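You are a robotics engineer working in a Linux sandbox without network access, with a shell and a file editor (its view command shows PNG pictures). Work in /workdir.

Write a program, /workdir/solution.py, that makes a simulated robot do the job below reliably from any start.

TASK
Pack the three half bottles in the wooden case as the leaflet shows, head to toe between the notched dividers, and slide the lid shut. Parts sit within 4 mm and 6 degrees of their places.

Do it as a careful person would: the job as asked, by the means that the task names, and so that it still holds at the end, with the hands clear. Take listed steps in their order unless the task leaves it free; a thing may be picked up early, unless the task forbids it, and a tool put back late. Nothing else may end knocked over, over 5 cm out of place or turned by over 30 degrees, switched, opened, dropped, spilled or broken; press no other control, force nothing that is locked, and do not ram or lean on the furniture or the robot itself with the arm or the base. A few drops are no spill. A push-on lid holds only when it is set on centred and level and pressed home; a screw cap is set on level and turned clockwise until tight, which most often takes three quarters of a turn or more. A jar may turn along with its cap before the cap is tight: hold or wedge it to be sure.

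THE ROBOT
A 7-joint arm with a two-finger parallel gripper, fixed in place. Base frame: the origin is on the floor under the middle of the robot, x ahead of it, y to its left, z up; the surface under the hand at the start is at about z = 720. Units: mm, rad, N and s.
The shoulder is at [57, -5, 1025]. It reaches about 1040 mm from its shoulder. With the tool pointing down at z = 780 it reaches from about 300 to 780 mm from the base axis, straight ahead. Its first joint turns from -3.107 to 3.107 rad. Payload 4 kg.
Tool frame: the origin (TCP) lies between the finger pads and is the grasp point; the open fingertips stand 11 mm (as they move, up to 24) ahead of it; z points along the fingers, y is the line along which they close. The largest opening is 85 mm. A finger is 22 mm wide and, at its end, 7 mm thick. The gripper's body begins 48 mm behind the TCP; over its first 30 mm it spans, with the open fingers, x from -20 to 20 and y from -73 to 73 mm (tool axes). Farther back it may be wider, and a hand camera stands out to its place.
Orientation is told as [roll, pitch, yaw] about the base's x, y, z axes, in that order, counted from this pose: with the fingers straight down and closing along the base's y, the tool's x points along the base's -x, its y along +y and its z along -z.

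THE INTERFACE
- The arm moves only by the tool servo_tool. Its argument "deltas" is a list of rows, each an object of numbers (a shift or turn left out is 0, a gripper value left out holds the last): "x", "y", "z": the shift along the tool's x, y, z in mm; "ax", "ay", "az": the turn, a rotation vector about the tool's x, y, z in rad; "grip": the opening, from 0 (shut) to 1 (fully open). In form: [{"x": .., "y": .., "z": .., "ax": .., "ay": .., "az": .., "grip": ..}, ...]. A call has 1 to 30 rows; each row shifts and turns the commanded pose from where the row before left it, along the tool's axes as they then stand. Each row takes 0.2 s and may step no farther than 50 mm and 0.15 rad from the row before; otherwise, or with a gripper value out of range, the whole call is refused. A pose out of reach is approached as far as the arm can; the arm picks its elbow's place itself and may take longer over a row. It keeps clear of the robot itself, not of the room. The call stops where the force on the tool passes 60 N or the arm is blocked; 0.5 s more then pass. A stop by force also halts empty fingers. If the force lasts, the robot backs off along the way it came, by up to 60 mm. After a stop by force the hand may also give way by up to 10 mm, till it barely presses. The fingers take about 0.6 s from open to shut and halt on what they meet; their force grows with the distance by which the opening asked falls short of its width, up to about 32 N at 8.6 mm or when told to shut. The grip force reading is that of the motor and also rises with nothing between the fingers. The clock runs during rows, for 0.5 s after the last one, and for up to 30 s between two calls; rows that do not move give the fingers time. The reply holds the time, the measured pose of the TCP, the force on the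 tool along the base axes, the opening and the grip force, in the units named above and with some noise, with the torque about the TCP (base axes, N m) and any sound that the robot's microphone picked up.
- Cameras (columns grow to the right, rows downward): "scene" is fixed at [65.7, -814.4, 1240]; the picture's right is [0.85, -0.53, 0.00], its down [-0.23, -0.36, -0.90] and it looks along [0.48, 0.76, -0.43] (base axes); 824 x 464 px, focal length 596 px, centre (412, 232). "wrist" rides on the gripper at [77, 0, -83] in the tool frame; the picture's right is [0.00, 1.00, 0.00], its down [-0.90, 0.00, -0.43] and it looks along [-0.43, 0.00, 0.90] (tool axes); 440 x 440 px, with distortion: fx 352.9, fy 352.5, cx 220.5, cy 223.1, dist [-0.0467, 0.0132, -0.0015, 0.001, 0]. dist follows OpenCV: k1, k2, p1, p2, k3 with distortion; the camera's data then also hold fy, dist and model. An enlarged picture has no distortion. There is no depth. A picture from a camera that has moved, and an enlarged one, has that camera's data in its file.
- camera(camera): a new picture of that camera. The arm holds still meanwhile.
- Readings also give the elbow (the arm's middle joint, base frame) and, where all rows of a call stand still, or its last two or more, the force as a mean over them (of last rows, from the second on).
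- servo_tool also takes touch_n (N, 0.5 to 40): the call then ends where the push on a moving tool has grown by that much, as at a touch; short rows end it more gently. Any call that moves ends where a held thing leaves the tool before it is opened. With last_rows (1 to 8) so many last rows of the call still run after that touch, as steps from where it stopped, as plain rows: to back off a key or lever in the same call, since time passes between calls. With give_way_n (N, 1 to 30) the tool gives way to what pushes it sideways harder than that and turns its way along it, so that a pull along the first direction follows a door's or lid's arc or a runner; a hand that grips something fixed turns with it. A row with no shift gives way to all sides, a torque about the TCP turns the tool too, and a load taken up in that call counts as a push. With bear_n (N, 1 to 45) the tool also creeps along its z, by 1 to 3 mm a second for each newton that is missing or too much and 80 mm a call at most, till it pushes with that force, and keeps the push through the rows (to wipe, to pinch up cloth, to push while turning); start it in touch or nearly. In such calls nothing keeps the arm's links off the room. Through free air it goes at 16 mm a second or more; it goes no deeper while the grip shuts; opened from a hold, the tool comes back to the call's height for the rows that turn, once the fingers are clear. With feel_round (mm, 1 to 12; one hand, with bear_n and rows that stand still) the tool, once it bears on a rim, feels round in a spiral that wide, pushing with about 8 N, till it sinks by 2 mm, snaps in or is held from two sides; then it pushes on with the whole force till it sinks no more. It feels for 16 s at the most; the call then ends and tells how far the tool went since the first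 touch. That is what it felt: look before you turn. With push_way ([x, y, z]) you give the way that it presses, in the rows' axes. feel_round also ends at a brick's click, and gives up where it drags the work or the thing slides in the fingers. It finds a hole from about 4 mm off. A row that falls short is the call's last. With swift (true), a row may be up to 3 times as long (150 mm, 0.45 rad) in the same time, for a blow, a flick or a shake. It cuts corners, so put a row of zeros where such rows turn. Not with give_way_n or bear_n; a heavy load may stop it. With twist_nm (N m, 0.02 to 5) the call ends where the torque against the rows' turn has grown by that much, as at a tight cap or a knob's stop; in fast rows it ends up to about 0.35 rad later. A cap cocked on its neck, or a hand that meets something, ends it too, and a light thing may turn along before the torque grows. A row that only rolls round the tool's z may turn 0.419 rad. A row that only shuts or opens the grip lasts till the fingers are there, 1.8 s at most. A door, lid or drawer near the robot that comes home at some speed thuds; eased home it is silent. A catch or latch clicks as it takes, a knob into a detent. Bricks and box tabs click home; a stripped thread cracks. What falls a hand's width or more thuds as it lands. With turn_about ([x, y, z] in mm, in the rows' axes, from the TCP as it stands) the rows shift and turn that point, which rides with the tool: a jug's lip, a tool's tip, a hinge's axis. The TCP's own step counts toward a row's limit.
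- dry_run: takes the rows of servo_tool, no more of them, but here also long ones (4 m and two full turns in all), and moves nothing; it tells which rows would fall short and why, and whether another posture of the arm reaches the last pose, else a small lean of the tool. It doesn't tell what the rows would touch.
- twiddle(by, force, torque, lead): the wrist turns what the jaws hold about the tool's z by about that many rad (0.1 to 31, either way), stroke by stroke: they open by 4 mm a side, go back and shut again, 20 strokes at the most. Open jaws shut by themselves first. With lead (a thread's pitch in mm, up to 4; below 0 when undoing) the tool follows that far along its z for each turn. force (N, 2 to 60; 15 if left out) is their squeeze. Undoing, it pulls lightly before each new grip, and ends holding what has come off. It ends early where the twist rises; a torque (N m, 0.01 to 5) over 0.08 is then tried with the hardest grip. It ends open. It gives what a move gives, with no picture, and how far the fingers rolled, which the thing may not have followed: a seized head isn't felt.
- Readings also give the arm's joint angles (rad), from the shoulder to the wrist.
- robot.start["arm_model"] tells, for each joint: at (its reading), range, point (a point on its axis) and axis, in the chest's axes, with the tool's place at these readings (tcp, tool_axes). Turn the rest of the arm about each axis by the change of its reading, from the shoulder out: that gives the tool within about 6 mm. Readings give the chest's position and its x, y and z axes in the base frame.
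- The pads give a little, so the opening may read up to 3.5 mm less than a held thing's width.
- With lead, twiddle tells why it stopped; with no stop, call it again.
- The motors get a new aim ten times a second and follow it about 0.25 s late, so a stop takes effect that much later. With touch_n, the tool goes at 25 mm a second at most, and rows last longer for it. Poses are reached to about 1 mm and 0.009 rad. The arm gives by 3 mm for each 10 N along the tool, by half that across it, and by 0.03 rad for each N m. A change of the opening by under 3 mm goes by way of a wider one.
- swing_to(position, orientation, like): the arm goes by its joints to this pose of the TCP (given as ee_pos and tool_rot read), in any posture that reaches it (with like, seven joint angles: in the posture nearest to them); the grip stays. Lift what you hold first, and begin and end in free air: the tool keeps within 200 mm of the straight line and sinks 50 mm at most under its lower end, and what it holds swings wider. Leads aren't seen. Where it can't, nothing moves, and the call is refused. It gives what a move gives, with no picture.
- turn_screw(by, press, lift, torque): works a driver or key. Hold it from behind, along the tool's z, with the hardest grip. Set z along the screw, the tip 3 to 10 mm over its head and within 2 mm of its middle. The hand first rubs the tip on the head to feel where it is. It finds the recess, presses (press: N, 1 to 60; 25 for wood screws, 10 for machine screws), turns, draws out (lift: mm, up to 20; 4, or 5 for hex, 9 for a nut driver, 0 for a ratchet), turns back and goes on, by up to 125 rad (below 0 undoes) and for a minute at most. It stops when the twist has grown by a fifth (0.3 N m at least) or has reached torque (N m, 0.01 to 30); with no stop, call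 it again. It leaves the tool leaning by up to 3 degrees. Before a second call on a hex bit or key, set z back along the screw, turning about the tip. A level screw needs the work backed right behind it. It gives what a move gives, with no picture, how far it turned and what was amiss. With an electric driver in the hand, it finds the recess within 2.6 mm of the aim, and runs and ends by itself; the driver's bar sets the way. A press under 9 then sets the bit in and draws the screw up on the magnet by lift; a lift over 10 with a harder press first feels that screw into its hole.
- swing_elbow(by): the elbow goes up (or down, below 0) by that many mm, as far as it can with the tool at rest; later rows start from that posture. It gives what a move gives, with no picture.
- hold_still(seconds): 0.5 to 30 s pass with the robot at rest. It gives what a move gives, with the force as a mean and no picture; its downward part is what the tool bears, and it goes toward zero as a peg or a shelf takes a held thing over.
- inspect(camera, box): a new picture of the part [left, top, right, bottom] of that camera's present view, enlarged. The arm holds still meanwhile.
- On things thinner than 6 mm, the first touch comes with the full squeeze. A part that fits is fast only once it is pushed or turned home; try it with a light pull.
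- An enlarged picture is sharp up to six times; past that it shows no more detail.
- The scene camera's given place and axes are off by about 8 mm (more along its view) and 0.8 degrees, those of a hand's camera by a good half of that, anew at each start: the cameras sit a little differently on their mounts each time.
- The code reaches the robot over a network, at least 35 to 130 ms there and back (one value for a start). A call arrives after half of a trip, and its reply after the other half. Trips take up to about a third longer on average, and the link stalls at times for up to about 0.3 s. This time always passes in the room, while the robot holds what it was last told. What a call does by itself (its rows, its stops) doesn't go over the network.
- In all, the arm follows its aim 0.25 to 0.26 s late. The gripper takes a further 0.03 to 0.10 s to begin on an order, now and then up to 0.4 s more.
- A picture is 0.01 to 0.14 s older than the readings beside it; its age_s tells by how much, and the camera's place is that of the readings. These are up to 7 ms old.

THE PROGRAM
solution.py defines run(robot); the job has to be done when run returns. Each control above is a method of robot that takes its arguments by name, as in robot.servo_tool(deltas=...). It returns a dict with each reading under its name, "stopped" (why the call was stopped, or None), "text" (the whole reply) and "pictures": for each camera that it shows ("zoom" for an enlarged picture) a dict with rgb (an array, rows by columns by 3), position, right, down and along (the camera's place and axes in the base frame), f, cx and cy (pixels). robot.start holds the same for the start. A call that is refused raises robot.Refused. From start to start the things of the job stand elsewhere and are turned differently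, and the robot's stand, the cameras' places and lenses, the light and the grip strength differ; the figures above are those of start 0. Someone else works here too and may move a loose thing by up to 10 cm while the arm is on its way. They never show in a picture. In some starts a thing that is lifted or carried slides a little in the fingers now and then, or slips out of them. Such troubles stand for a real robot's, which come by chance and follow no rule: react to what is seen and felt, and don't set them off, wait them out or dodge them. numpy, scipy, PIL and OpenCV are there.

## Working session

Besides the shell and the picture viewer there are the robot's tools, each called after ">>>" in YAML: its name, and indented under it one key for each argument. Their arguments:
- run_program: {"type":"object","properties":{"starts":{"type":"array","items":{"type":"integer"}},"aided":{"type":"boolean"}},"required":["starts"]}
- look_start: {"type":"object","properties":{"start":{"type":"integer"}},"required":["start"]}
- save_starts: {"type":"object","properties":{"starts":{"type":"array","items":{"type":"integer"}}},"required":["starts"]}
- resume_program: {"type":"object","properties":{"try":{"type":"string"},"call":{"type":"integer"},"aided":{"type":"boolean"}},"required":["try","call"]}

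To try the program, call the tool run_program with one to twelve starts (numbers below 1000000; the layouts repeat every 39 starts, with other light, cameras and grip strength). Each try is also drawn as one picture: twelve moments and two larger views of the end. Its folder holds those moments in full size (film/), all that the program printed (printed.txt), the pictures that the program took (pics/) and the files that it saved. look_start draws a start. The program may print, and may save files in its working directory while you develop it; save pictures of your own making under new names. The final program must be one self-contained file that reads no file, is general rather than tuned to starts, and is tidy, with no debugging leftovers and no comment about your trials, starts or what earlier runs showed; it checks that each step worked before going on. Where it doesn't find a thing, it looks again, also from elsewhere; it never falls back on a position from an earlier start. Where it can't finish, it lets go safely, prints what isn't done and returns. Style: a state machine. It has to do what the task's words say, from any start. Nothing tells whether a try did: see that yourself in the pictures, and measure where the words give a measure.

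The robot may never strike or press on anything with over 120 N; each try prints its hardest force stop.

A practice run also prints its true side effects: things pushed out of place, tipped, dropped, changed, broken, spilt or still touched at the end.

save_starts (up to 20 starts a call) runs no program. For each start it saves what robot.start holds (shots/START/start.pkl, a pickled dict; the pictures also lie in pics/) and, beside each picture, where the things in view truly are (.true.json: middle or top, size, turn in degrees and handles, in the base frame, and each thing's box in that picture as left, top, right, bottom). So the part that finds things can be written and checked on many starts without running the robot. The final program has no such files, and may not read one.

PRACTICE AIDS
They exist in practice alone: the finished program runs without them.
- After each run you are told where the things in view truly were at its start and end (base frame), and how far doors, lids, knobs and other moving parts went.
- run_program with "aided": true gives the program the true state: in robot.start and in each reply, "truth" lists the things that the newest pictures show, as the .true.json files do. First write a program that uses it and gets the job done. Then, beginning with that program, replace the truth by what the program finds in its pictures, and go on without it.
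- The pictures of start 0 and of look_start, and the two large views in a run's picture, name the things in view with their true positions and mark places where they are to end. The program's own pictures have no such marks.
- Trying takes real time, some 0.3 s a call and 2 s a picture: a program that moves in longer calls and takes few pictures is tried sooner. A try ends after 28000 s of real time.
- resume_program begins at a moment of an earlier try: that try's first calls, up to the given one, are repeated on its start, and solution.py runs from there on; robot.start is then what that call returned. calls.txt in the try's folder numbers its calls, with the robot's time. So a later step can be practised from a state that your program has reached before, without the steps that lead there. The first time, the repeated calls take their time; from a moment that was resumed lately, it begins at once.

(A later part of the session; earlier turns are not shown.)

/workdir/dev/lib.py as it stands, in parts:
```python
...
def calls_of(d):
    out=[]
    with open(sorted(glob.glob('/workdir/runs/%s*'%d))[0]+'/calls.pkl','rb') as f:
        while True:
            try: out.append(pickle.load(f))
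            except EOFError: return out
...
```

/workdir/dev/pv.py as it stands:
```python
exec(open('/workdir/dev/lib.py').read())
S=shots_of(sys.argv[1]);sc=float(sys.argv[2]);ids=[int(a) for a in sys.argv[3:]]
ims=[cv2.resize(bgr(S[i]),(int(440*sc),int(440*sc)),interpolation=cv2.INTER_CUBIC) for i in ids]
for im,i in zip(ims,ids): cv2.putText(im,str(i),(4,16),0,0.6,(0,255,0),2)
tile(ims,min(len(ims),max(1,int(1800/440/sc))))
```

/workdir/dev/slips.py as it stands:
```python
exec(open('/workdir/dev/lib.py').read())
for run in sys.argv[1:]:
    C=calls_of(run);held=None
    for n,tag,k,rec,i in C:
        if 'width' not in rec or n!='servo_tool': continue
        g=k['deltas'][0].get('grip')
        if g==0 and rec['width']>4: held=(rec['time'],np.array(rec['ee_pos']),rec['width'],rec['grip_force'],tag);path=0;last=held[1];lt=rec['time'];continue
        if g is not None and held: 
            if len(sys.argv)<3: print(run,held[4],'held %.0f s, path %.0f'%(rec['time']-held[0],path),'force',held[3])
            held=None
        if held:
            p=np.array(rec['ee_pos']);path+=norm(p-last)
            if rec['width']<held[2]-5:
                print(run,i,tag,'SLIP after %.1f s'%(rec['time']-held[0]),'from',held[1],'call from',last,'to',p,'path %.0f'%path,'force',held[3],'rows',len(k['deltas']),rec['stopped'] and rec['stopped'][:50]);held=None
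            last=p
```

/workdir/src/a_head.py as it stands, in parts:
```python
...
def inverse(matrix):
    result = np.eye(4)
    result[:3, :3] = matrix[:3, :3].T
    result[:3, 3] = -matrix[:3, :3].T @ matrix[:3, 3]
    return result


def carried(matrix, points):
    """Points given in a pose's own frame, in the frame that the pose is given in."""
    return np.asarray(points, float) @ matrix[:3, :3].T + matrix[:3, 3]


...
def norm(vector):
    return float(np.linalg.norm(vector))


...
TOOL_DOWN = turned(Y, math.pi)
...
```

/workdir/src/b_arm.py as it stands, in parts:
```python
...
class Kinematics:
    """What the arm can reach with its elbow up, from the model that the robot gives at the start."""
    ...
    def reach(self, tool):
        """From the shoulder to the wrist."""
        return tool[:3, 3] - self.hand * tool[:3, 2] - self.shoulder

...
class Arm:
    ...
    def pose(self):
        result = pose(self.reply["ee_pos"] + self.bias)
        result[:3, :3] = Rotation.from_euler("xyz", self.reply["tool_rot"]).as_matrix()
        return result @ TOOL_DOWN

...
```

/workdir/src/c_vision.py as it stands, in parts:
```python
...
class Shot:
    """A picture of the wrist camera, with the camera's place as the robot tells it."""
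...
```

```bash
cd /workdir && grep -A14 "== CARRY white" runs/017_start65/dbg.txt | sed -e 's/^ *//' -e 's/  */ /g' | cut -c1-150 | head -48; grep -B6 -A3 "== CARRY white" runs/017_start39/dbg.txt | sed -e 's/^ *//' -e 's/  */ /g' | cut -c1-150 | head -24; python3 dev/pv.py 017_start65 1.3 113 115 133
```

```text
== CARRY white bottle call 113 t 234.8 real 380 cpu 36
send 114 t 236.8 [602. 381.3 789.3] [0.358, -0.003, -1.569] F [-4.7, 0.7, -2.3] T [0.1, 0.23, -0.07] w 58.1 40.5 q [ 1. 1. 0.5 1.4 -0.2 0.6 1. ] 
!! the arm fell short: out of reach
== RECOVER white bottle call 114 t 236.8 real 383 cpu 36
picture, call 115
== PUT_BACK white bottle call 115 t 236.8 real 384 cpu 36
send 116 t 241.3 [605.8 380.7 886.3] [0.373, -0.002, -1.569] F [-0.3, -1.1, -6.4] T [0.03, 0.05, 0.0] w 58.1 40.7 q [ 1. 0.8 0.5 1.3 -0.2 0.8 1. ] 
send 117 t 242.5 [606.6 380.7 881.7] [0.388, 0.0, -1.569] F [0.6, 0.1, -6.9] T [0.06, 0.05, 0.04] w 58.1 41.2 q [ 1. 0.8 0.5 1.3 -0.2 0.8 1. ] 
send 118 t 245.0 [606.5 380. 811. ] [0.381, -0.005, -1.569] F [-0.2, -0.1, -6.4] T [0.05, 0.08, -0.01] w 58.1 40.8 q [ 1. 0.9 0.4 1.4 -0.2 0.6 1. ] 
send 119 t 247.0 [606. 380.1 802. ] [0.377, -0.01, -1.574] F [-1.2, -0.1, -5.8] T [0.0, 0.12, -0.1] w 57.5 40.0 q [ 1. 0.9 0.4 1.3 -0.2 0.6 1. ] stopp
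send 120 t 248.2 [605.8 380.7 802.3] [0.377, -0.009, -1.574] F [0.3, 0.3, -0.4] T [-0.01, -0.01, -0.01] w 65.2 0.1 q [ 1. 0.9 0.4 1.3 -0.2 0.6 1. ] 
send 121 t 249.8 [596.2 380.6 825.2] [0.377, -0.01, -1.574] F [-0.7, -0.1, -0.6] T [0.01, 0.0, -0.03] w 65.2 0.1 q [ 1. 0.9 0.5 1.4 -0.2 0.7 1. ] 
send 122 t 251.8 [569.6 381.3 890.7] [0.377, -0.01, -1.574] F [-0.4, -0.5, 0.1] T [0.02, 0.02, 0.02] w 65.2 0.0 q [ 1. 0.8 0.5 1.4 -0.1 0.8 0.9] 
== FIND white bottle call 122 t 251.8 real 400 cpu 36
send 123 t 256.6 [546. 400.3 987.8] [0.003, 0.407, -3.136] F [-0.8, 0.4, -0.4] T [0.02, 0.01, 0.0] w 65.2 0.1 q [ 1.3 0.7 0.9 1.3 -0.4 1. -0.5] 
--
== CARRY white bottle call 131 t 272.1 real 420 cpu 39
send 132 t 274.7 [600.4 383.7 790.7] [0.361, 0.003, -1.571] F [-7.3, 0.2, -0.3] T [-0.06, 0.18, -0.25] w 56.0 40.3 q [ 0.9 0.9 0.4 1.4 -0.2 0.6 1. ] 
!! the arm fell short: out of reach
== RECOVER white bottle call 132 t 274.7 real 422 cpu 39
picture, call 133
== PUT_BACK white bottle call 133 t 274.7 real 424 cpu 39
send 134 t 279.2 [605.8 382.2 886.7] [0.373, 0.007, -1.571] F [0.1, -0.6, -7.0] T [0.08, 0.08, 0.02] w 55.8 37.8 q [ 0.9 0.8 0.4 1.3 -0.1 0.8 1. ] 
send 135 t 280.4 [606.1 382. 880.4] [0.382, -0.002, -1.569] F [0.1, 0.5, -6.9] T [0.03, 0.11, -0.01] w 55.8 37.8 q [ 1. 0.8 0.4 1.3 -0.1 0.8 1. ] 
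send 136 t 282.9 [607. 382.9 811.8] [0.382, 0.007, -1.571] F [0.5, 0.0, -6.2] T [0.06, 0.08, 0.06] w 55.8 37.7 q [ 0.9 0.9 0.4 1.4 -0.1 0.6 0.9] 
send 137 t 284.6 [604.2 381.9 805.6] [0.38, 0.007, -1.571] F [-1.7, -0.3, -6.2] T [-0.05, 0.11, -0.06] w 55.2 37.5 q [ 0.9 0.9 0.4 1.4 -0.1 0.6 0.9] s
send 138 t 286.0 [605.2 383.3 807. ] [0.38, 0.007, -1.571] F [0.2, -0.1, -0.9] T [0.01, 0.0, -0.01] w 64.8 0.0 q [ 0.9 0.9 0.4 1.4 -0.1 0.6 0.9] 
send 139 t 287.6 [595.5 383.4 830.1] [0.381, 0.005, -1.571] F [-0.3, -0.4, 0.5] T [0.0, 0.0, 0.02] w 64.8 0.2 q [ 1. 0.9 0.4 1.4 -0.1 0.6 0.9] 
send 140 t 289.6 [570.3 383.1 894.5] [0.381, 0.005, -1.571] F [0.3, 1.0, -0.7] T [-0.01, 0.03, 0.0] w 64.8 0.1 q [ 1. 0.7 0.4 1.4 -0.1 0.8 0.9] 
== FIND white bottle call 140 t 289.6 real 438 cpu 39
send 141 t 294.3 [542.9 400.4 991.8] [-0.002, 0.405, 3.138] F [0.5, 0.3, 0.3] T [0.04, -0.01, -0.01] w 64.8 0.0 q [ 1.3 0.7 0.9 1.3 -0.4 1. -0.5] 
--
== CARRY white bottle call 149 t 309.4 real 455 cpu 41
send 150 t 311.5 [606.8 384.8 795.6] [0.379, -0.002, -1.571] F [0.3, 0.0, -6.3] T [0.07, 0.05, 0.02] w 60.4 39.9 q [ 0.9 0.9 0.4 1.3 -0.1 0.6 0.9] 
send 151 t 313.8 [608. 384.7 882. ] [0.379, -0.002, -1.571] F [-0.4, 0.4, -5.7] T [0.06, 0.0, 0.03] w 60.4 40.1 q [ 0.9 0.8 0.4 1.3 -0.1 0.8 0.9] 
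picture, call 152
send 153 t 320.5 [537.5 419.4 882.4] [0.195, -0.007, 1.601] F [-0.1, 0.3, -6.7] T [-0.08, 0.0, -0.02] w 60.4 40.0 q [ 0.8 1.1 0.7 0.7 -0.7 1.7 -2. ] 
send 154 t 321.7 [536.7 419.7 881.8] [0.196, -0.003, 1.576] F [-0.8, -0.7, -7.5] T [-0.05, -0.04, 0.02] w 60.4 40.6 q [ 0.8 1.1 0.7 0.7 -0.7 1.7 -2. ]
== SET_BOTTLE white bottle call 154 t 321.7 real 470 cpu 41
picture, call 155
send 156 t 323.1 [537.7 418.7 862. ] [0.183, -0.005, 1.567] F [1.0, 0.7, -6.0] T [-0.02, -0.01, 0.0] w 60.4 40.2 q [ 0.9 1.1 0.7 0.7 -0.7 1.6 -2. ] 
settle 0 [-0.1 0.7 -0.1] [-3. 7. 5.]
send 157 t 327.7 [537.6 418.7 783.8] [0.183, -0.005, 1.567] F [-0.1, 0.1, -6.0] T [-0.05, 0.0, -0.02] w 60.4 40.7 q [ 0.9 1.2 0.7 0.8 -0.7 1.5 -2. ] 
settle 0 [-0. 0.7 0.1] [-3. 7. 5.]
send 158 t 328.5 [538.2 419.7 783.9] [0.19, -0.009, 1.576] F [-0.5, 0.4, -6.5] T [-0.04, -0.04, 0.01] w 60.4 40.0 q [ 0.9 1.2 0.7 0.8 -0.7 1.5 -1.9] 
settle 1 [-0.7 -0.3 0.1] [-7. -0. -4.]
send 159 t 329.3 [536.9 420.5 785. ] [0.196, 0.001, 1.576] F [0.0, 0.4, -5.4] T [-0.04, -0.03, -0.02] w 60.4 39.9 q [ 0.9 1.2 0.7 0.8 -0.7 1.5 -2. ] 
--
send 125 t 272.4 [600.4 282.8 788. ] [0.379, -0.093, -1.611] F [-0.4, 0.2, 0.3] T [0.0, 0.0, 0.0] w 69.2 0.1 q [ 0.4 0.9 -0.3 1.5 0.9 0.7 0.2] 
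settle 0 [-0.3 -0.6 -0.5] [ 0. -3. 5.]
send 126 t 275.1 [607. 280.1 770.7] [0.379, -0.093, -1.611] F [-0.4, -0.2, -0.5] T [-0.02, 0.0, -0.01] w 69.2 0.0 q [ 0.4 0.9 -0.3 1.5 0.9 0.7 0.2] 
settle 0 [-0.3 0.3 0.2] [ 0. -3. 5.]
send 127 t 276.9 [607. 280.1 771. ] [0.381, -0.093, -1.604] F [0.1, 0.6, 0.6] T [-0.02, 0.0, 0.01] w 60.1 22.4 q [ 0.4 0.9 -0.3 1.5 0.9 0.7 0.2] 
picture, call 128
== CARRY white bottle call 128 t 276.9 real 427 cpu 38
send 129 t 279.6 [601.2 281.1 799.3] [0.37, -0.091, -1.6] F [-12.1, -1.3, 4.5] T [-0.08, 0.36, -0.08] w 53.8 21.5 q [ 0.4 0.9 -0.3 1.5 0.9 0.7 0.3] 
!! it left the fingers
== RECOVER white bottle call 129 t 279.6 real 429 cpu 38
--
send 151 t 332.3 [608.5 246.8 789.2] [-0.192, 0.003, 1.475] F [0.1, -0.1, 0.4] T [-0.05, 0.01, 0.01] w 69.1 0.2 q [ 0.4 0.9 -0.1 1.4 0.2 0.7 -2.3] 
settle 0 [-0.3 0.2 -0.2] [ 3. 2. -5.]
send 152 t 335.0 [611.3 246.4 771.6] [-0.192, 0.003, 1.475] F [0.1, 0.7, 0.1] T [0.01, 0.03, -0.01] w 69.1 0.1 q [ 0.4 0.9 -0. 1.4 0.2 0.7 -2.3] 
settle 0 [ 0.3 0.3 -0.2] [ 3. 2. -5.]
send 153 t 336.8 [611.3 246.3 771.5] [-0.194, 0.002, 1.477] F [-0.4, -0.8, -0.2] T [0.13, -0.01, 0.05] w 60.1 21.6 q [ 0.4 0.9 -0. 1.4 0.2 0.7 -2.3] 
picture, call 154
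== CARRY white bottle call 154 t 336.8 real 483 cpu 45
send 155 t 339.0 [611.3 245.8 796. ] [-0.189, 0.002, 1.476] F [0.4, 0.1, -6.6] T [-0.19, 0.05, 0.02] w 60.1 21.6 q [ 0.4 0.8 -0.1 1.4 0.2 0.7 -2.3] 
send 156 t 341.5 [611.4 246.6 881.4] [-0.197, 0.002, 1.476] F [-0.4, 0.7, -6.4] T [-0.25, 0.02, -0.02] w 59.6 21.5 q [ 0.4 0.7 -0.1 1.4 0.2 0.9 -2.2] 
picture, call 157
```

View /tmp/a.png

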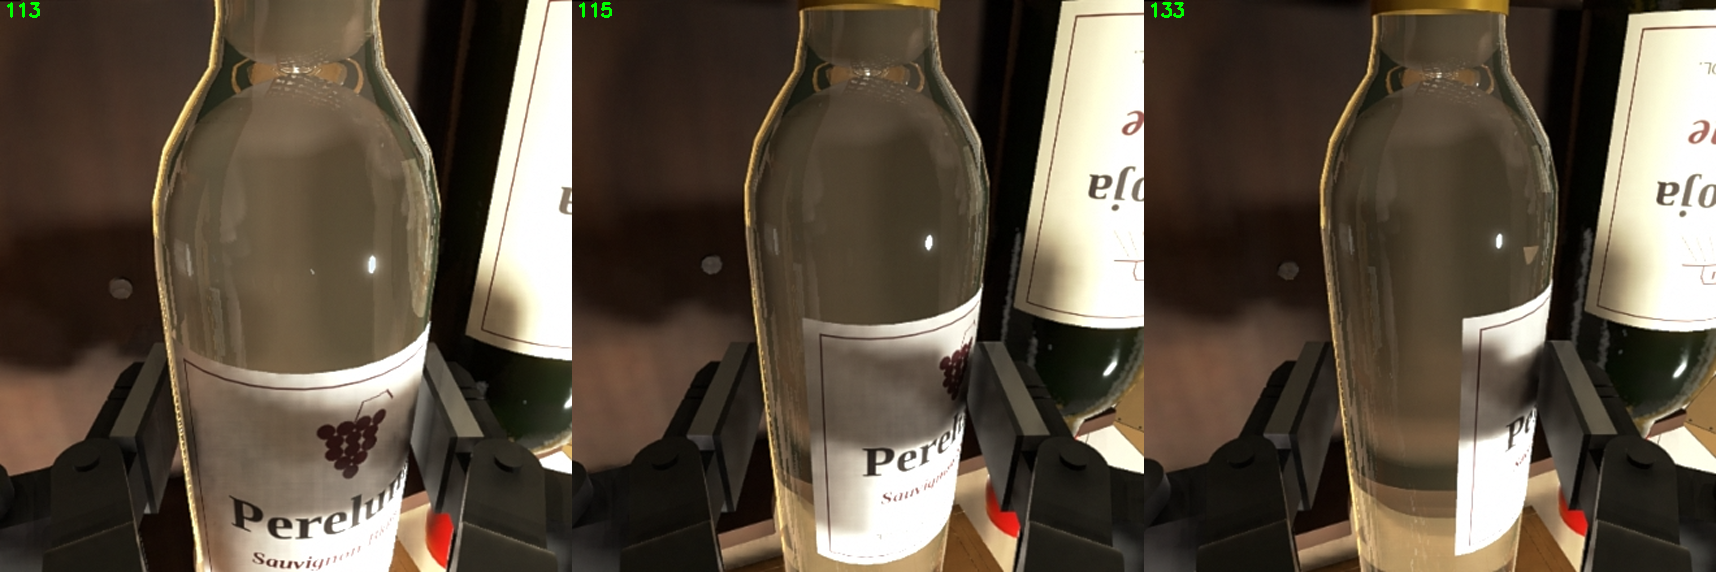

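```bash
cd /workdir && cat > dev/slides.py <<'E'
exec(open('/workdir/dev/lib.py').read())
for run in sys.argv[1:]:
    C=calls_of(run);ref=None;held=False;out=[]
    for n,tag,k,rec,i in C:
        if n=='servo_tool':
            g=k['deltas'][0].get('grip')
            if g is not None: held=(g==0 and rec['width']>4);ref=None;t0=rec['time'];w0=rec['width']
            w=rec['width'];t=rec['time']
        elif held and 'wrist' in rec['pics'] and rec.get('truth'):
            s=Shot(rec['pics']['wrist']);key={'divider':'divider','bottle':tag.split()[1],'lid':'lid'}[tag.split()[-1]]
            T=[x for x in rec['truth'] if key in x['name']]
            if not T: continue
            if ref is None: x=min(T,key=lambda x:norm(np.array(x['centre'])-s.tool[:3,3]));ref=carried(inverse(s.tool),x['centre']);last=ref;tl=x['tilt'];continue
            x=min(T,key=lambda x:norm(carried(inverse(s.tool),x['centre'])-ref));p=carried(inverse(s.tool),x['centre'])
            if norm(p-last)>2.0: out.append('%d %s t+%.0f %s tilt %s->%s w %.1f'%(i,tag,t-t0,(p-ref).round(1),tl,x['tilt'],w));last=p
    print(run,len(C));[print('    ',o) for o in out]
E
python3 dev/slides.py $(ls runs | grep "^017\|^015")
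```

```text
015_start12 202
     39 SET_DIVIDER lower dark divider t+24 [-4.4  0.3 14.1] tilt 0->0 w 0.1
     116 CARRY white bottle t+12 [-0.4  0.3  5.9] tilt 90->89 w 59.8
     202 RECOVER upper dark divider t+23 [-2.1  0.7  3. ] tilt 179->179 w 8.0
015_start15 216
015_start2 28
     28 RECOVER lower dark divider t+4 [-26.6  41.6 103.4] tilt 1->180 w 0.1
015_start26 231
     69 SET_DIVIDER lower pale divider t+26 [0.2 2.1 0.3] tilt 1->0 w 8.0
017_start39 314
     31 SET_DIVIDER lower dark divider t+13 [-0.5 -0.6  3. ] tilt 0->3 w 7.9
     62 SET_DIVIDER lower pale divider t+12 [-0.6 -0.6  8.1] tilt 1->4 w 8.0
     130 RECOVER white bottle t+3 [ 0.9  0.7 23.2] tilt 90->86 w 53.8
     157 CARRY white bottle t+5 [-0.9  0.6  5.9] tilt 85->90 w 59.6
     188 SET_BOTTLE red bottle t+17 [-0.8  0.2  2.1] tilt 90->90 w 59.8
     211 SET_DIVIDER upper dark divider t+12 [-0.9  0.7  3.5] tilt 180->177 w 8.0
     221 SET_DIVIDER upper dark divider t+29 [-2.4  0.2  5.7] tilt 180->180 w 8.0
017_start40 354
017_start41 165
     57 CARRY lower pale divider t+4 [-0.   0.2  3.6] tilt 0->3 w 7.9
017_start42 149
     40 SET_DIVIDER lower dark divider t+25 [-1.8 -0.5 -0.6] tilt 1->0 w 8.2
017_start44 290
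017_start47 49
017_start49 163
     61 SET_DIVIDER lower pale divider t+9 [-1.1 -0.2  4.2] tilt 1->4 w 8.1
     77 SET_DIVIDER lower pale divider t+5 [-0.4  0.3  4.2] tilt 0->3 w 8.0
     87 SET_DIVIDER lower pale divider t+22 [-1.1  0.1  2.3] tilt 0->0 w 8.0
017_start51 304
017_start58 145
     92 SET_BOTTLE rose bottle t+15 [-0.2 -0.2  2.2] tilt 90->90 w 59.8
017_start59 205
     58 CARRY lower pale divider t+4 [0.  0.6 4.7] tilt 1->4 w 8.0
     125 RECOVER rose bottle t+7 [119.5 -92.9  51.3] tilt 90->70 w 0.1
017_start65 336
     96 SET_BOTTLE rose bottle t+19 [ 4.1 -0.2  2.2] tilt 90->88 w 59.6
     115 RECOVER white bottle t+2 [ 0.1  0.4 16.6] tilt 90->90 w 58.1
     133 RECOVER white bottle t+3 [ 0.   0.6 19.7] tilt 90->90 w 56.0
     271 SET_DIVIDER upper pale divider t+9 [0.8 0.4 2.4] tilt 180->178 w 8.1
017_start68 383
     33 RECOVER lower pale divider t+2 [-4.9 -0.5 23.4] tilt 0->0 w 0.0
     152 RECOVER red bottle t+32 [ -2.1   0.9 115.2] tilt 90->90 w 0.2
     236 RECOVER white bottle t+7 [-57.9 -59.6  76.1] tilt 90->68 w 0.0
     265 SET_DIVIDER upper dark divider t+9 [-0.2  0.4  3.2] tilt 180->177 w 7.9
     311 RECOVER upper pale divider t+22 [-1.7 -0.3  3.5] tilt 179->176 w 8.2
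```

```bash
cd /workdir
cat > /tmp/q.py <<'E'
exec(open('/workdir/dev/lib.py').read())
def tau(e,w,t,load): # horizontal reaches
    u=e/norm(e)
    return 9.81e-3*((1.18+0.71+0.09)*(e@u)+(0.22+0.59+0.678+0.37+0.41)*(w@u)+(0.09+0.19+0.89+load)*(t@u)-0.09*(e@u)*0)
for r in (41,49,58,44,40,65,59,51):
    run='017_start%d'%r;C=calls_of(run);K=Kinematics(pickle.load(open('runs/%s/first.pkl'%run,'rb')));out=[]
    for n,tag,k,rec,i in C:
        if n!='servo_tool': continue
        T=pose(rec['ee_pos']);T[:3,:3]=Rotation.from_euler('xyz',rec['tool_rot']).as_matrix();T=T@TOOL_DOWN
        load=0.66 if 55<rec['width']<62 and 'bottle' in tag else 0
        e=(np.array(rec['elbow'])-K.shoulder)[:2];w=K.reach(T)[:2];t=(T[:3,3]-K.shoulder)[:2]
        out.append((round(tau(e,w,t,load),1),i,tag,load,int(norm(e)),int(norm(w)),int(norm(t)),int(T[2,3])))
    print(run);[print('   ',o) for o in sorted(out,reverse=True)[:(7 if r in(41,49,58,44) else 2)]]
    print('    empty',max(o for o in out if o[3]==0))
E
python3 /tmp/q.py
```

```text
017_start41
    (np.float64(37.7), 153, 'CARRY red bottle', 0.66, 397, 696, 812, 799)
    (np.float64(37.7), 151, 'PICK red bottle', 0.66, 400, 695, 810, 771)
    (np.float64(37.6), 163, 'PUT_BACK red bottle', 0.66, 387, 698, 810, 860)
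    (np.float64(37.6), 161, 'PUT_BACK red bottle', 0.66, 392, 693, 814, 824)
    (np.float64(37.6), 157, 'PUT_BACK red bottle', 0.66, 391, 700, 804, 852)
    (np.float64(37.6), 156, 'PUT_BACK red bottle', 0.66, 394, 706, 796, 866)
    (np.float64(37.6), 154, 'CARRY red bottle', 0.66, 394, 704, 799, 831)
    empty (np.float64(32.5), 150, 'PICK red bottle', 0, 402, 696, 810, 770)
017_start49
    (np.float64(37.9), 153, 'CARRY red bottle', 0.66, 398, 696, 816, 776)
    (np.float64(37.9), 151, 'PICK red bottle', 0.66, 399, 692, 818, 771)
    (np.float64(37.7), 159, 'PUT_BACK red bottle', 0.66, 390, 697, 812, 848)
    (np.float64(37.7), 156, 'PUT_BACK red bottle', 0.66, 393, 699, 805, 823)
    (np.float64(37.7), 155, 'PUT_BACK red bottle', 0.66, 393, 703, 804, 832)
    (np.float64(37.6), 162, 'PUT_BACK red bottle', 0.66, 386, 695, 812, 853)
    (np.float64(37.6), 161, 'PUT_BACK red bottle', 0.66, 387, 700, 807, 859)
    empty (np.float64(32.6), 150, 'PICK red bottle', 0, 399, 692, 819, 771)
017_start58
    (np.float64(37.6), 138, 'PUT_BACK red bottle', 0.66, 389, 700, 802, 843)
    (np.float64(37.6), 135, 'CARRY red bottle', 0.66, 394, 694, 807, 788)
    (np.float64(37.6), 133, 'PICK red bottle', 0.66, 394, 693, 809, 771)
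    (np.float64(37.5), 141, 'PUT_BACK red bottle', 0.66, 387, 695, 807, 869)
    (np.float64(37.5), 140, 'PUT_BACK red bottle', 0.66, 387, 701, 799, 872)
    (np.float64(37.5), 137, 'PUT_BACK red bottle', 0.66, 392, 702, 797, 833)
    (np.float64(37.4), 143, 'PUT_BACK red bottle', 0.66, 382, 695, 808, 884)
    empty (np.float64(32.4), 132, 'PICK red bottle', 0, 394, 693, 810, 771)
017_start44
    (np.float64(37.2), 136, 'CARRY red bottle', 0.66, 398, 690, 793, 795)
    (np.float64(37.2), 134, 'PICK red bottle', 0.66, 403, 689, 793, 771)
    (np.float64(36.9), 137, 'CARRY red bottle', 0.66, 384, 689, 792, 881)
    (np.float64(34.6), 122, 'SET_BOTTLE white bottle', 0.66, 402, 689, 664, 771)
    (np.float64(34.5), 120, 'SET_BOTTLE white bottle', 0.66, 403, 689, 664, 783)
    (np.float64(34.5), 118, 'SET_BOTTLE white bottle', 0.66, 399, 689, 664, 784)
    (np.float64(34.5), 117, 'SET_BOTTLE white bottle', 0.66, 398, 690, 665, 783)
    empty (np.float64(32.5), 259, 'CARRY lid', 0, 399, 709, 784, 804)
017_start40
    (np.float64(35.6), 137, 'PICK red bottle', 0.66, 407, 688, 729, 771)
    (np.float64(35.4), 139, 'CARRY red bottle', 0.66, 403, 687, 727, 796)
    empty (np.float64(30.9), 136, 'PICK red bottle', 0, 406, 687, 728, 770)
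017_start65
    (np.float64(36.3), 175, 'PICK red bottle', 0.66, 399, 691, 749, 770)
    (np.float64(36.2), 178, 'CARRY red bottle', 0.66, 386, 692, 750, 879)
    empty (np.float64(31.5), 174, 'PICK red bottle', 0, 399, 691, 749, 770)
017_start59
    (np.float64(33.6), 119, 'PICK rose bottle', 0.66, 366, 624, 705, 771)
    (np.float64(33.5), 121, 'CARRY rose bottle', 0.66, 358, 626, 705, 795)
    empty (np.float64(32.0), 187, 'PICK white bottle', 0, 406, 707, 734, 786)
017_start51
    (np.float64(35.2), 143, 'CARRY red bottle', 0.66, 394, 689, 688, 794)
    (np.float64(35.2), 141, 'PICK red bottle', 0.66, 397, 688, 688, 771)
    empty (np.float64(30.8), 140, 'PICK red bottle', 0, 398, 689, 688, 770)
```

```bash
cd /workdir && ls && wc -l src/*.py dev/*.py
```

```text
__pycache__
dev
pics
runs
shots
solution.py
src
start0
   96 src/a_head.py
  207 src/b_arm.py
  385 src/c_vision.py
  118 src/d_parts.py
  404 src/e_machine.py
   59 dev/ba.py
   64 dev/base.py
   39 dev/e1.py
   24 dev/e2.py
   27 dev/e3.py
   15 dev/e4.py
    4 dev/e5.py
   21 dev/geo.py
   52 dev/lib.py
   52 dev/log.py
    9 dev/mont.py
   30 dev/p1.py
    5 dev/pv.py
   16 dev/slides.py
   15 dev/slips.py
   18 dev/t1.py
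   12 dev/t2.py
    8 dev/t3.py
   14 dev/t4.py
   14 dev/t5.py
   10 dev/t6.py
    4 dev/v1.py
 1722 total
```

```bash
cd /workdir && cat src/a_head.py src/b_arm.py
```

```text
"""Pack three half bottles between notched dividers in a wooden case and slide its lid shut.

Units are mm, rad, N and s. A pose is a 4 x 4 matrix in the robot's base frame.
"""
import enum
import itertools
import math

import cv2
import numpy as np
from scipy import fft, ndimage
from scipy.spatial.transform import Rotation

TABLE_Z = 720.0

# The case: origin on the table under its middle, +x toward the mouth where the lid goes in.
CASE_HALF_X, CASE_HALF_Y, WALL = 137.0, 135.0, 12.0
CASE_FLOOR, CASE_RIM = 6.0, 97.4
GROOVE_LOW, GROOVE_HIGH = 83.4, 90.6
SLOT_X, SLOT_BACK = 80.0, 128.0

# A divider: origin in its middle, x along it, z up.
DIVIDER_HALF_LENGTH, DIVIDER_HALF_THICK, DIVIDER_HALF_HEIGHT = 127.0, 4.0, 19.0
NOTCH_PITCH, BODY_NOTCH, NECK_NOTCH = 74.0, 30.5, 15.5

# A bottle: origin on its axis at half its length, +x toward the neck.
BOTTLE_HALF_LENGTH, BOTTLE_RADIUS, NECK_RADIUS = 120.0, 30.0, 15.0

# The lid: origin in the middle of its underside, +x toward the batten.
LID_HALF_X, LID_HALF_Y, LID_THICK = 130.5, 127.0, 6.0
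BATTEN_WIDTH, BATTEN_HALF_LENGTH, BATTEN_TOP = 16.0, 122.0, 22.0

X, Y, Z = np.eye(3)


# ---------------------------------------------------------------- poses

def pose(position=(0.0, 0.0, 0.0), turn=(0.0, 0.0, 0.0)):
    """The pose at a position, turned by a rotation vector."""
    matrix = np.eye(4)
    matrix[:3, :3] = Rotation.from_rotvec(np.asarray(turn, float)).as_matrix()
    matrix[:3, 3] = position
    return matrix


def turned(axis, angle):
    return pose(turn=axis * angle)


def inverse(matrix):
    result = np.eye(4)
    result[:3, :3] = matrix[:3, :3].T
    result[:3, 3] = -matrix[:3, :3].T @ matrix[:3, 3]
    return result


def carried(matrix, points):
    """Points given in a pose's own frame, in the frame that the pose is given in."""
    return np.asarray(points, float) @ matrix[:3, :3].T + matrix[:3, 3]


def shifted(matrix, offset):
    """The pose moved along the base's axes."""
    return pose(offset) @ matrix


def turn_of(matrix):
    return Rotation.from_matrix(matrix[:3, :3]).as_rotvec()


def yaw_of(matrix):
    return math.atan2(matrix[1, 0], matrix[0, 0])


def wrapped(angle):
    return (angle + math.pi) % (2 * math.pi) - math.pi


def norm(vector):
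    return float(np.linalg.norm(vector))


def apart(first, second):
    """The distance and the angle between two poses."""
    step = inverse(first) @ second
    return norm(step[:3, 3]), norm(turn_of(step))


def between(first, second, share):
    result = first @ pose(turn=share * turn_of(inverse(first) @ second))
    result[:3, 3] = first[:3, 3] + share * (second[:3, 3] - first[:3, 3])
    return result


TOOL_DOWN = turned(Y, math.pi)
CAMERA_ON_TOOL = pose((77.0, 0.0, -83.3), -0.4448 * Y) @ turned(Z, math.pi / 2)


# ---------------------------------------------------------------- the arm

class Setback(Exception):
    """A step did not work out."""


class Slip(Setback):
    """The held part has left the fingers."""


def tool_pose(position, heading, lean=(0.0, 0.0, 0.0)):
    """The tool pointing down, turned by a heading, then leaned by a rotation vector in the base's axes."""
    return pose(position, lean) @ turned(Z, heading) @ TOOL_DOWN


def heading_of(tool):
    _, _, z, w = Rotation.from_matrix((tool @ inverse(TOOL_DOWN))[:3, :3]).as_quat()
    return wrapped(2 * math.atan2(z, w))


def backed(tool, distance):
    """The tool drawn back along its own axis."""
    return tool @ pose((0, 0, -distance))


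def tip_reach(opening):
    """How far the fingertips stand ahead of the TCP."""
    return math.sqrt(57.15 ** 2 - (opening / 2 - 5.0) ** 2) - 32.9


def hand_points(opening):
    """Points on the outside of the hand, in the tool's frame."""
    half, tip = opening / 2, tip_reach(opening)
    outline = [(0, 0), (7, 0), (14, 6.5), (14, 14), (14, 22), (14, 30), (14, 38), (20, 41), (26, 43.5), (30, 46.5),
               (33, 50)]
    outline = [(half + out, tip - back) for out, back in outline]
    outline += list(np.linspace(outline[-1], (72 - (85 - opening) / 10, -68), 9))
    points = [(x, s * y, z) for y, z in outline for s in (-1, 1) for x in (-11, 0, 11)]
    points += [(x, y, -80) for x in (-55, -30, 30, 65, 100) for y in (-30, 0, 30)]
    points += [(x, y, z) for x, y in ((-48, 0), (48, 0), (0, -48), (0, 48)) for z in (-130, -180, -240, -310)]
    return np.array(points)


def whole_steps(values, least):
    """Values rounded to whole numbers; those under the least count as none."""
    return np.where(np.abs(values) < least, 0.0, np.round(values))


class Kinematics:
    """What the arm can reach with its elbow up, from the model that the robot gives at the start."""

    def __init__(self, start):
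        model = start["arm_model"]
        points = np.array(model["point"])
        self.shoulder = np.array(start["chest position"]) + points[1] @ np.array(start["chest axes"])
        self.upper_arm, self.forearm = norm(points[3] - points[1]), norm(points[5] - points[3])
        self.hand = norm(points[5] - model["tcp"])
        self.limits = np.array(model["range"])[:, 1]

    def reach(self, tool):
        """From the shoulder to the wrist."""
        return tool[:3, 3] - self.hand * tool[:3, 2] - self.shoulder

    def azimuth(self, tool):
        x, y, _ = self.reach(tool)
        return math.atan2(y, x)

    def angles(self, tool):
        """The bend of the elbow, the bend of the wrist and the roll of the last joint."""
        reach, upper, fore = self.reach(tool), self.upper_arm, self.forearm
        span = norm(reach)
        ahead = reach / span
        up = (Z - ahead[2] * ahead) / math.hypot(ahead[0], ahead[1])
        elbow = math.acos(min(1, max(-1, (span ** 2 - upper ** 2 - fore ** 2) / (2 * upper * fore))))
        droop = math.atan2(upper * math.sin(elbow), fore + upper * math.cos(elbow))
        x, y, z = (ahead * math.cos(droop) - up * math.sin(droop)) @ tool[:3, :3]
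        return elbow, math.atan2(math.hypot(x, y), z), math.atan2(y, x)

    def drawn_in(self, tool):
        """The pose, moved toward the robot by as much as it lies out of reach."""
        reach = self.reach(tool)
        outward = norm(reach[:2])
        excess = outward - math.sqrt((self.upper_arm + self.forearm - 5) ** 2 - reach[2] ** 2)
        return shifted(tool, -max(0, excess) / outward * reach * (1, 1, 0))

    def margin(self, tool):
        """How far, in rad, the arm keeps from its limits and from its stretched postures."""
        elbow, wrist, roll = self.angles(tool)
        return min(elbow - 0.25, self.limits[3] - 0.05 - elbow, wrist - 0.2, self.limits[5] - 0.1 - wrist,
                   self.limits[6] - 0.4 - abs(roll))


class Arm:
    """Moves the tool by poses in the base frame and keeps the latest readings."""

    TURN_STEP = math.radians(0.5)

    def __init__(self, robot):
        self.robot = robot
        self.reply = robot.start
        self.kinematics = Kinematics(robot.start)
        self.held_width = 0.0
        self.bias = Shot(robot.start["pictures"]["wrist"]).tool[:3, 3] - robot.start["ee_pos"]

    @property
    def pose(self):
        result = pose(self.reply["ee_pos"] + self.bias)
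        result[:3, :3] = Rotation.from_euler("xyz", self.reply["tool_rot"]).as_matrix()
        return result @ TOOL_DOWN

    @property
    def opening(self):
        return self.reply["width"]

    def path(self, start, goal, step, turn):
        """Poses from start to goal, spinning the way round that the last joint allows."""
        arm = self.kinematics
        spin = wrapped(heading_of(goal) - heading_of(start))
        if apart(start, goal)[0] > 150 or abs(spin) > 0.3:
            wanted = arm.angles(goal)[2] - self.reply["joint angles"][6] + arm.azimuth(goal) - arm.azimuth(start)
            spin += 2 * math.pi * round((wanted - spin) / (2 * math.pi))
        unspun = goal.copy()
        unspun[:3, :3] = (turned(Z, -spin) @ goal)[:3, :3]
        distance, tilt = apart(start, unspun)
        count = max(1, math.ceil(max(distance / step, (abs(spin) + tilt) / turn)))
        speeds = np.r_[0.4, np.ones(count), 0.6, 0.25] if count > 1 and step > 10 else np.ones(count)
        poses = []
        for share in np.cumsum(speeds) / speeds.sum():
            poses.append(between(start, unspun, share))
            poses[-1][:3, :3] = (turned(Z, share * spin) @ poses[-1])[:3, :3]
        return [*map(arm.drawn_in, poses[:-1]), poses[-1]]

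    @staticmethod
    def rows(start, poses):
        result = []
        for before, after in zip([start, *poses], poses):
            step = inverse(before) @ after
            values = np.r_[step[:3, 3], turn_of(step)]
            result.append(dict(zip(("x", "y", "z", "ax", "ay", "az"), map(float, values))))
        return result

    def send(self, rows, **options):
        """Run rows; tells why they were stopped, or None."""
        for first in range(0, len(rows), 30):
            self.reply = self.robot.servo_tool(deltas=rows[first:first + 30], **options)
            _st(self, '      send')  #DBG
            if self.opening < self.held_width - 5:
                self.held_width = 0.0
                raise Slip("it left the fingers")
            if self.reply["stopped"]:
                return self.reply["stopped"]
        return None

    def move(self, *goals, step=45.0, turn=0.14):
        """Go through free air by way of the goals, and come to rest."""
        start = self.pose
        poses = [start]
        for goal in goals:
            poses += self.path(poses[-1], goal, step, turn)
        stopped = self.send(self.rows(start, poses[1:]) + [{}, {}])
        distance, angle = apart(self.pose, goals[-1])
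        if stopped or distance > 8 or angle > 0.06:
            raise Setback(f"the arm fell short: {stopped or 'out of reach'}")

    def feel(self, goal, force, step=2.0, give_way=25.0):
        """Go slowly and straight toward the goal's place; tells whether something was touched on the way."""
        start = self.pose
        way = shifted(start, goal[:3, 3] - start[:3, 3])
        rows = self.rows(start, self.path(start, way, step, 1.0))
        return bool(self.send(rows, touch_n=force, give_way_n=give_way))

    def settle(self, goal, point=(0.0, 0.0, 0.0), slack=0.6):
        """Bring a point that rides with the tool to where the goal has it, as near as the arm's steps allow."""
        for attempt in range(6):
            start = self.pose
            turn = whole_steps(turn_of(goal @ inverse(start)) / self.TURN_STEP, slack + 0.15 * attempt)
            aim = pose(turn=self.TURN_STEP * turn) @ start
            aim[:3, 3] = start[:3, 3]
            shift = whole_steps(carried(goal, point) - carried(aim, point), slack + 0.12 * attempt)
            _p('      settle', attempt, (carried(goal, point) - carried(start, point)).round(1), (1000 * turn_of(goal @ inverse(start))).round(0))  #DBG
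            if not (turn.any() or shift.any()):
                return
            self.send(self.rows(start, self.path(start, shifted(aim, shift), 10, 0.05)), give_way_n=25)

    def load(self):
        """The mean force and torque on the tool at rest."""
        self.send([{}] * 4)
        return np.array(self.reply["wrist_force"]), np.array(self.reply["torque"])

    def grip(self, opening):
        self.held_width = 0.0
        self.send([{"grip": float(np.clip(opening / 85.0, 0, 1))}, {}])

    def clasp(self, width):
        """Shut the fingers on something of a width."""
        self.grip(0)
        if abs(self.opening + 1.5 - width) > 3.5:
            raise Setback("the fingers missed it")
        self.held_width = self.opening

    def shot(self):
        """A picture of the wrist camera."""
        shot = Shot(self.robot.camera(camera="wrist")["pictures"]["wrist"])
        shot.opening = self.opening
        return shot
```

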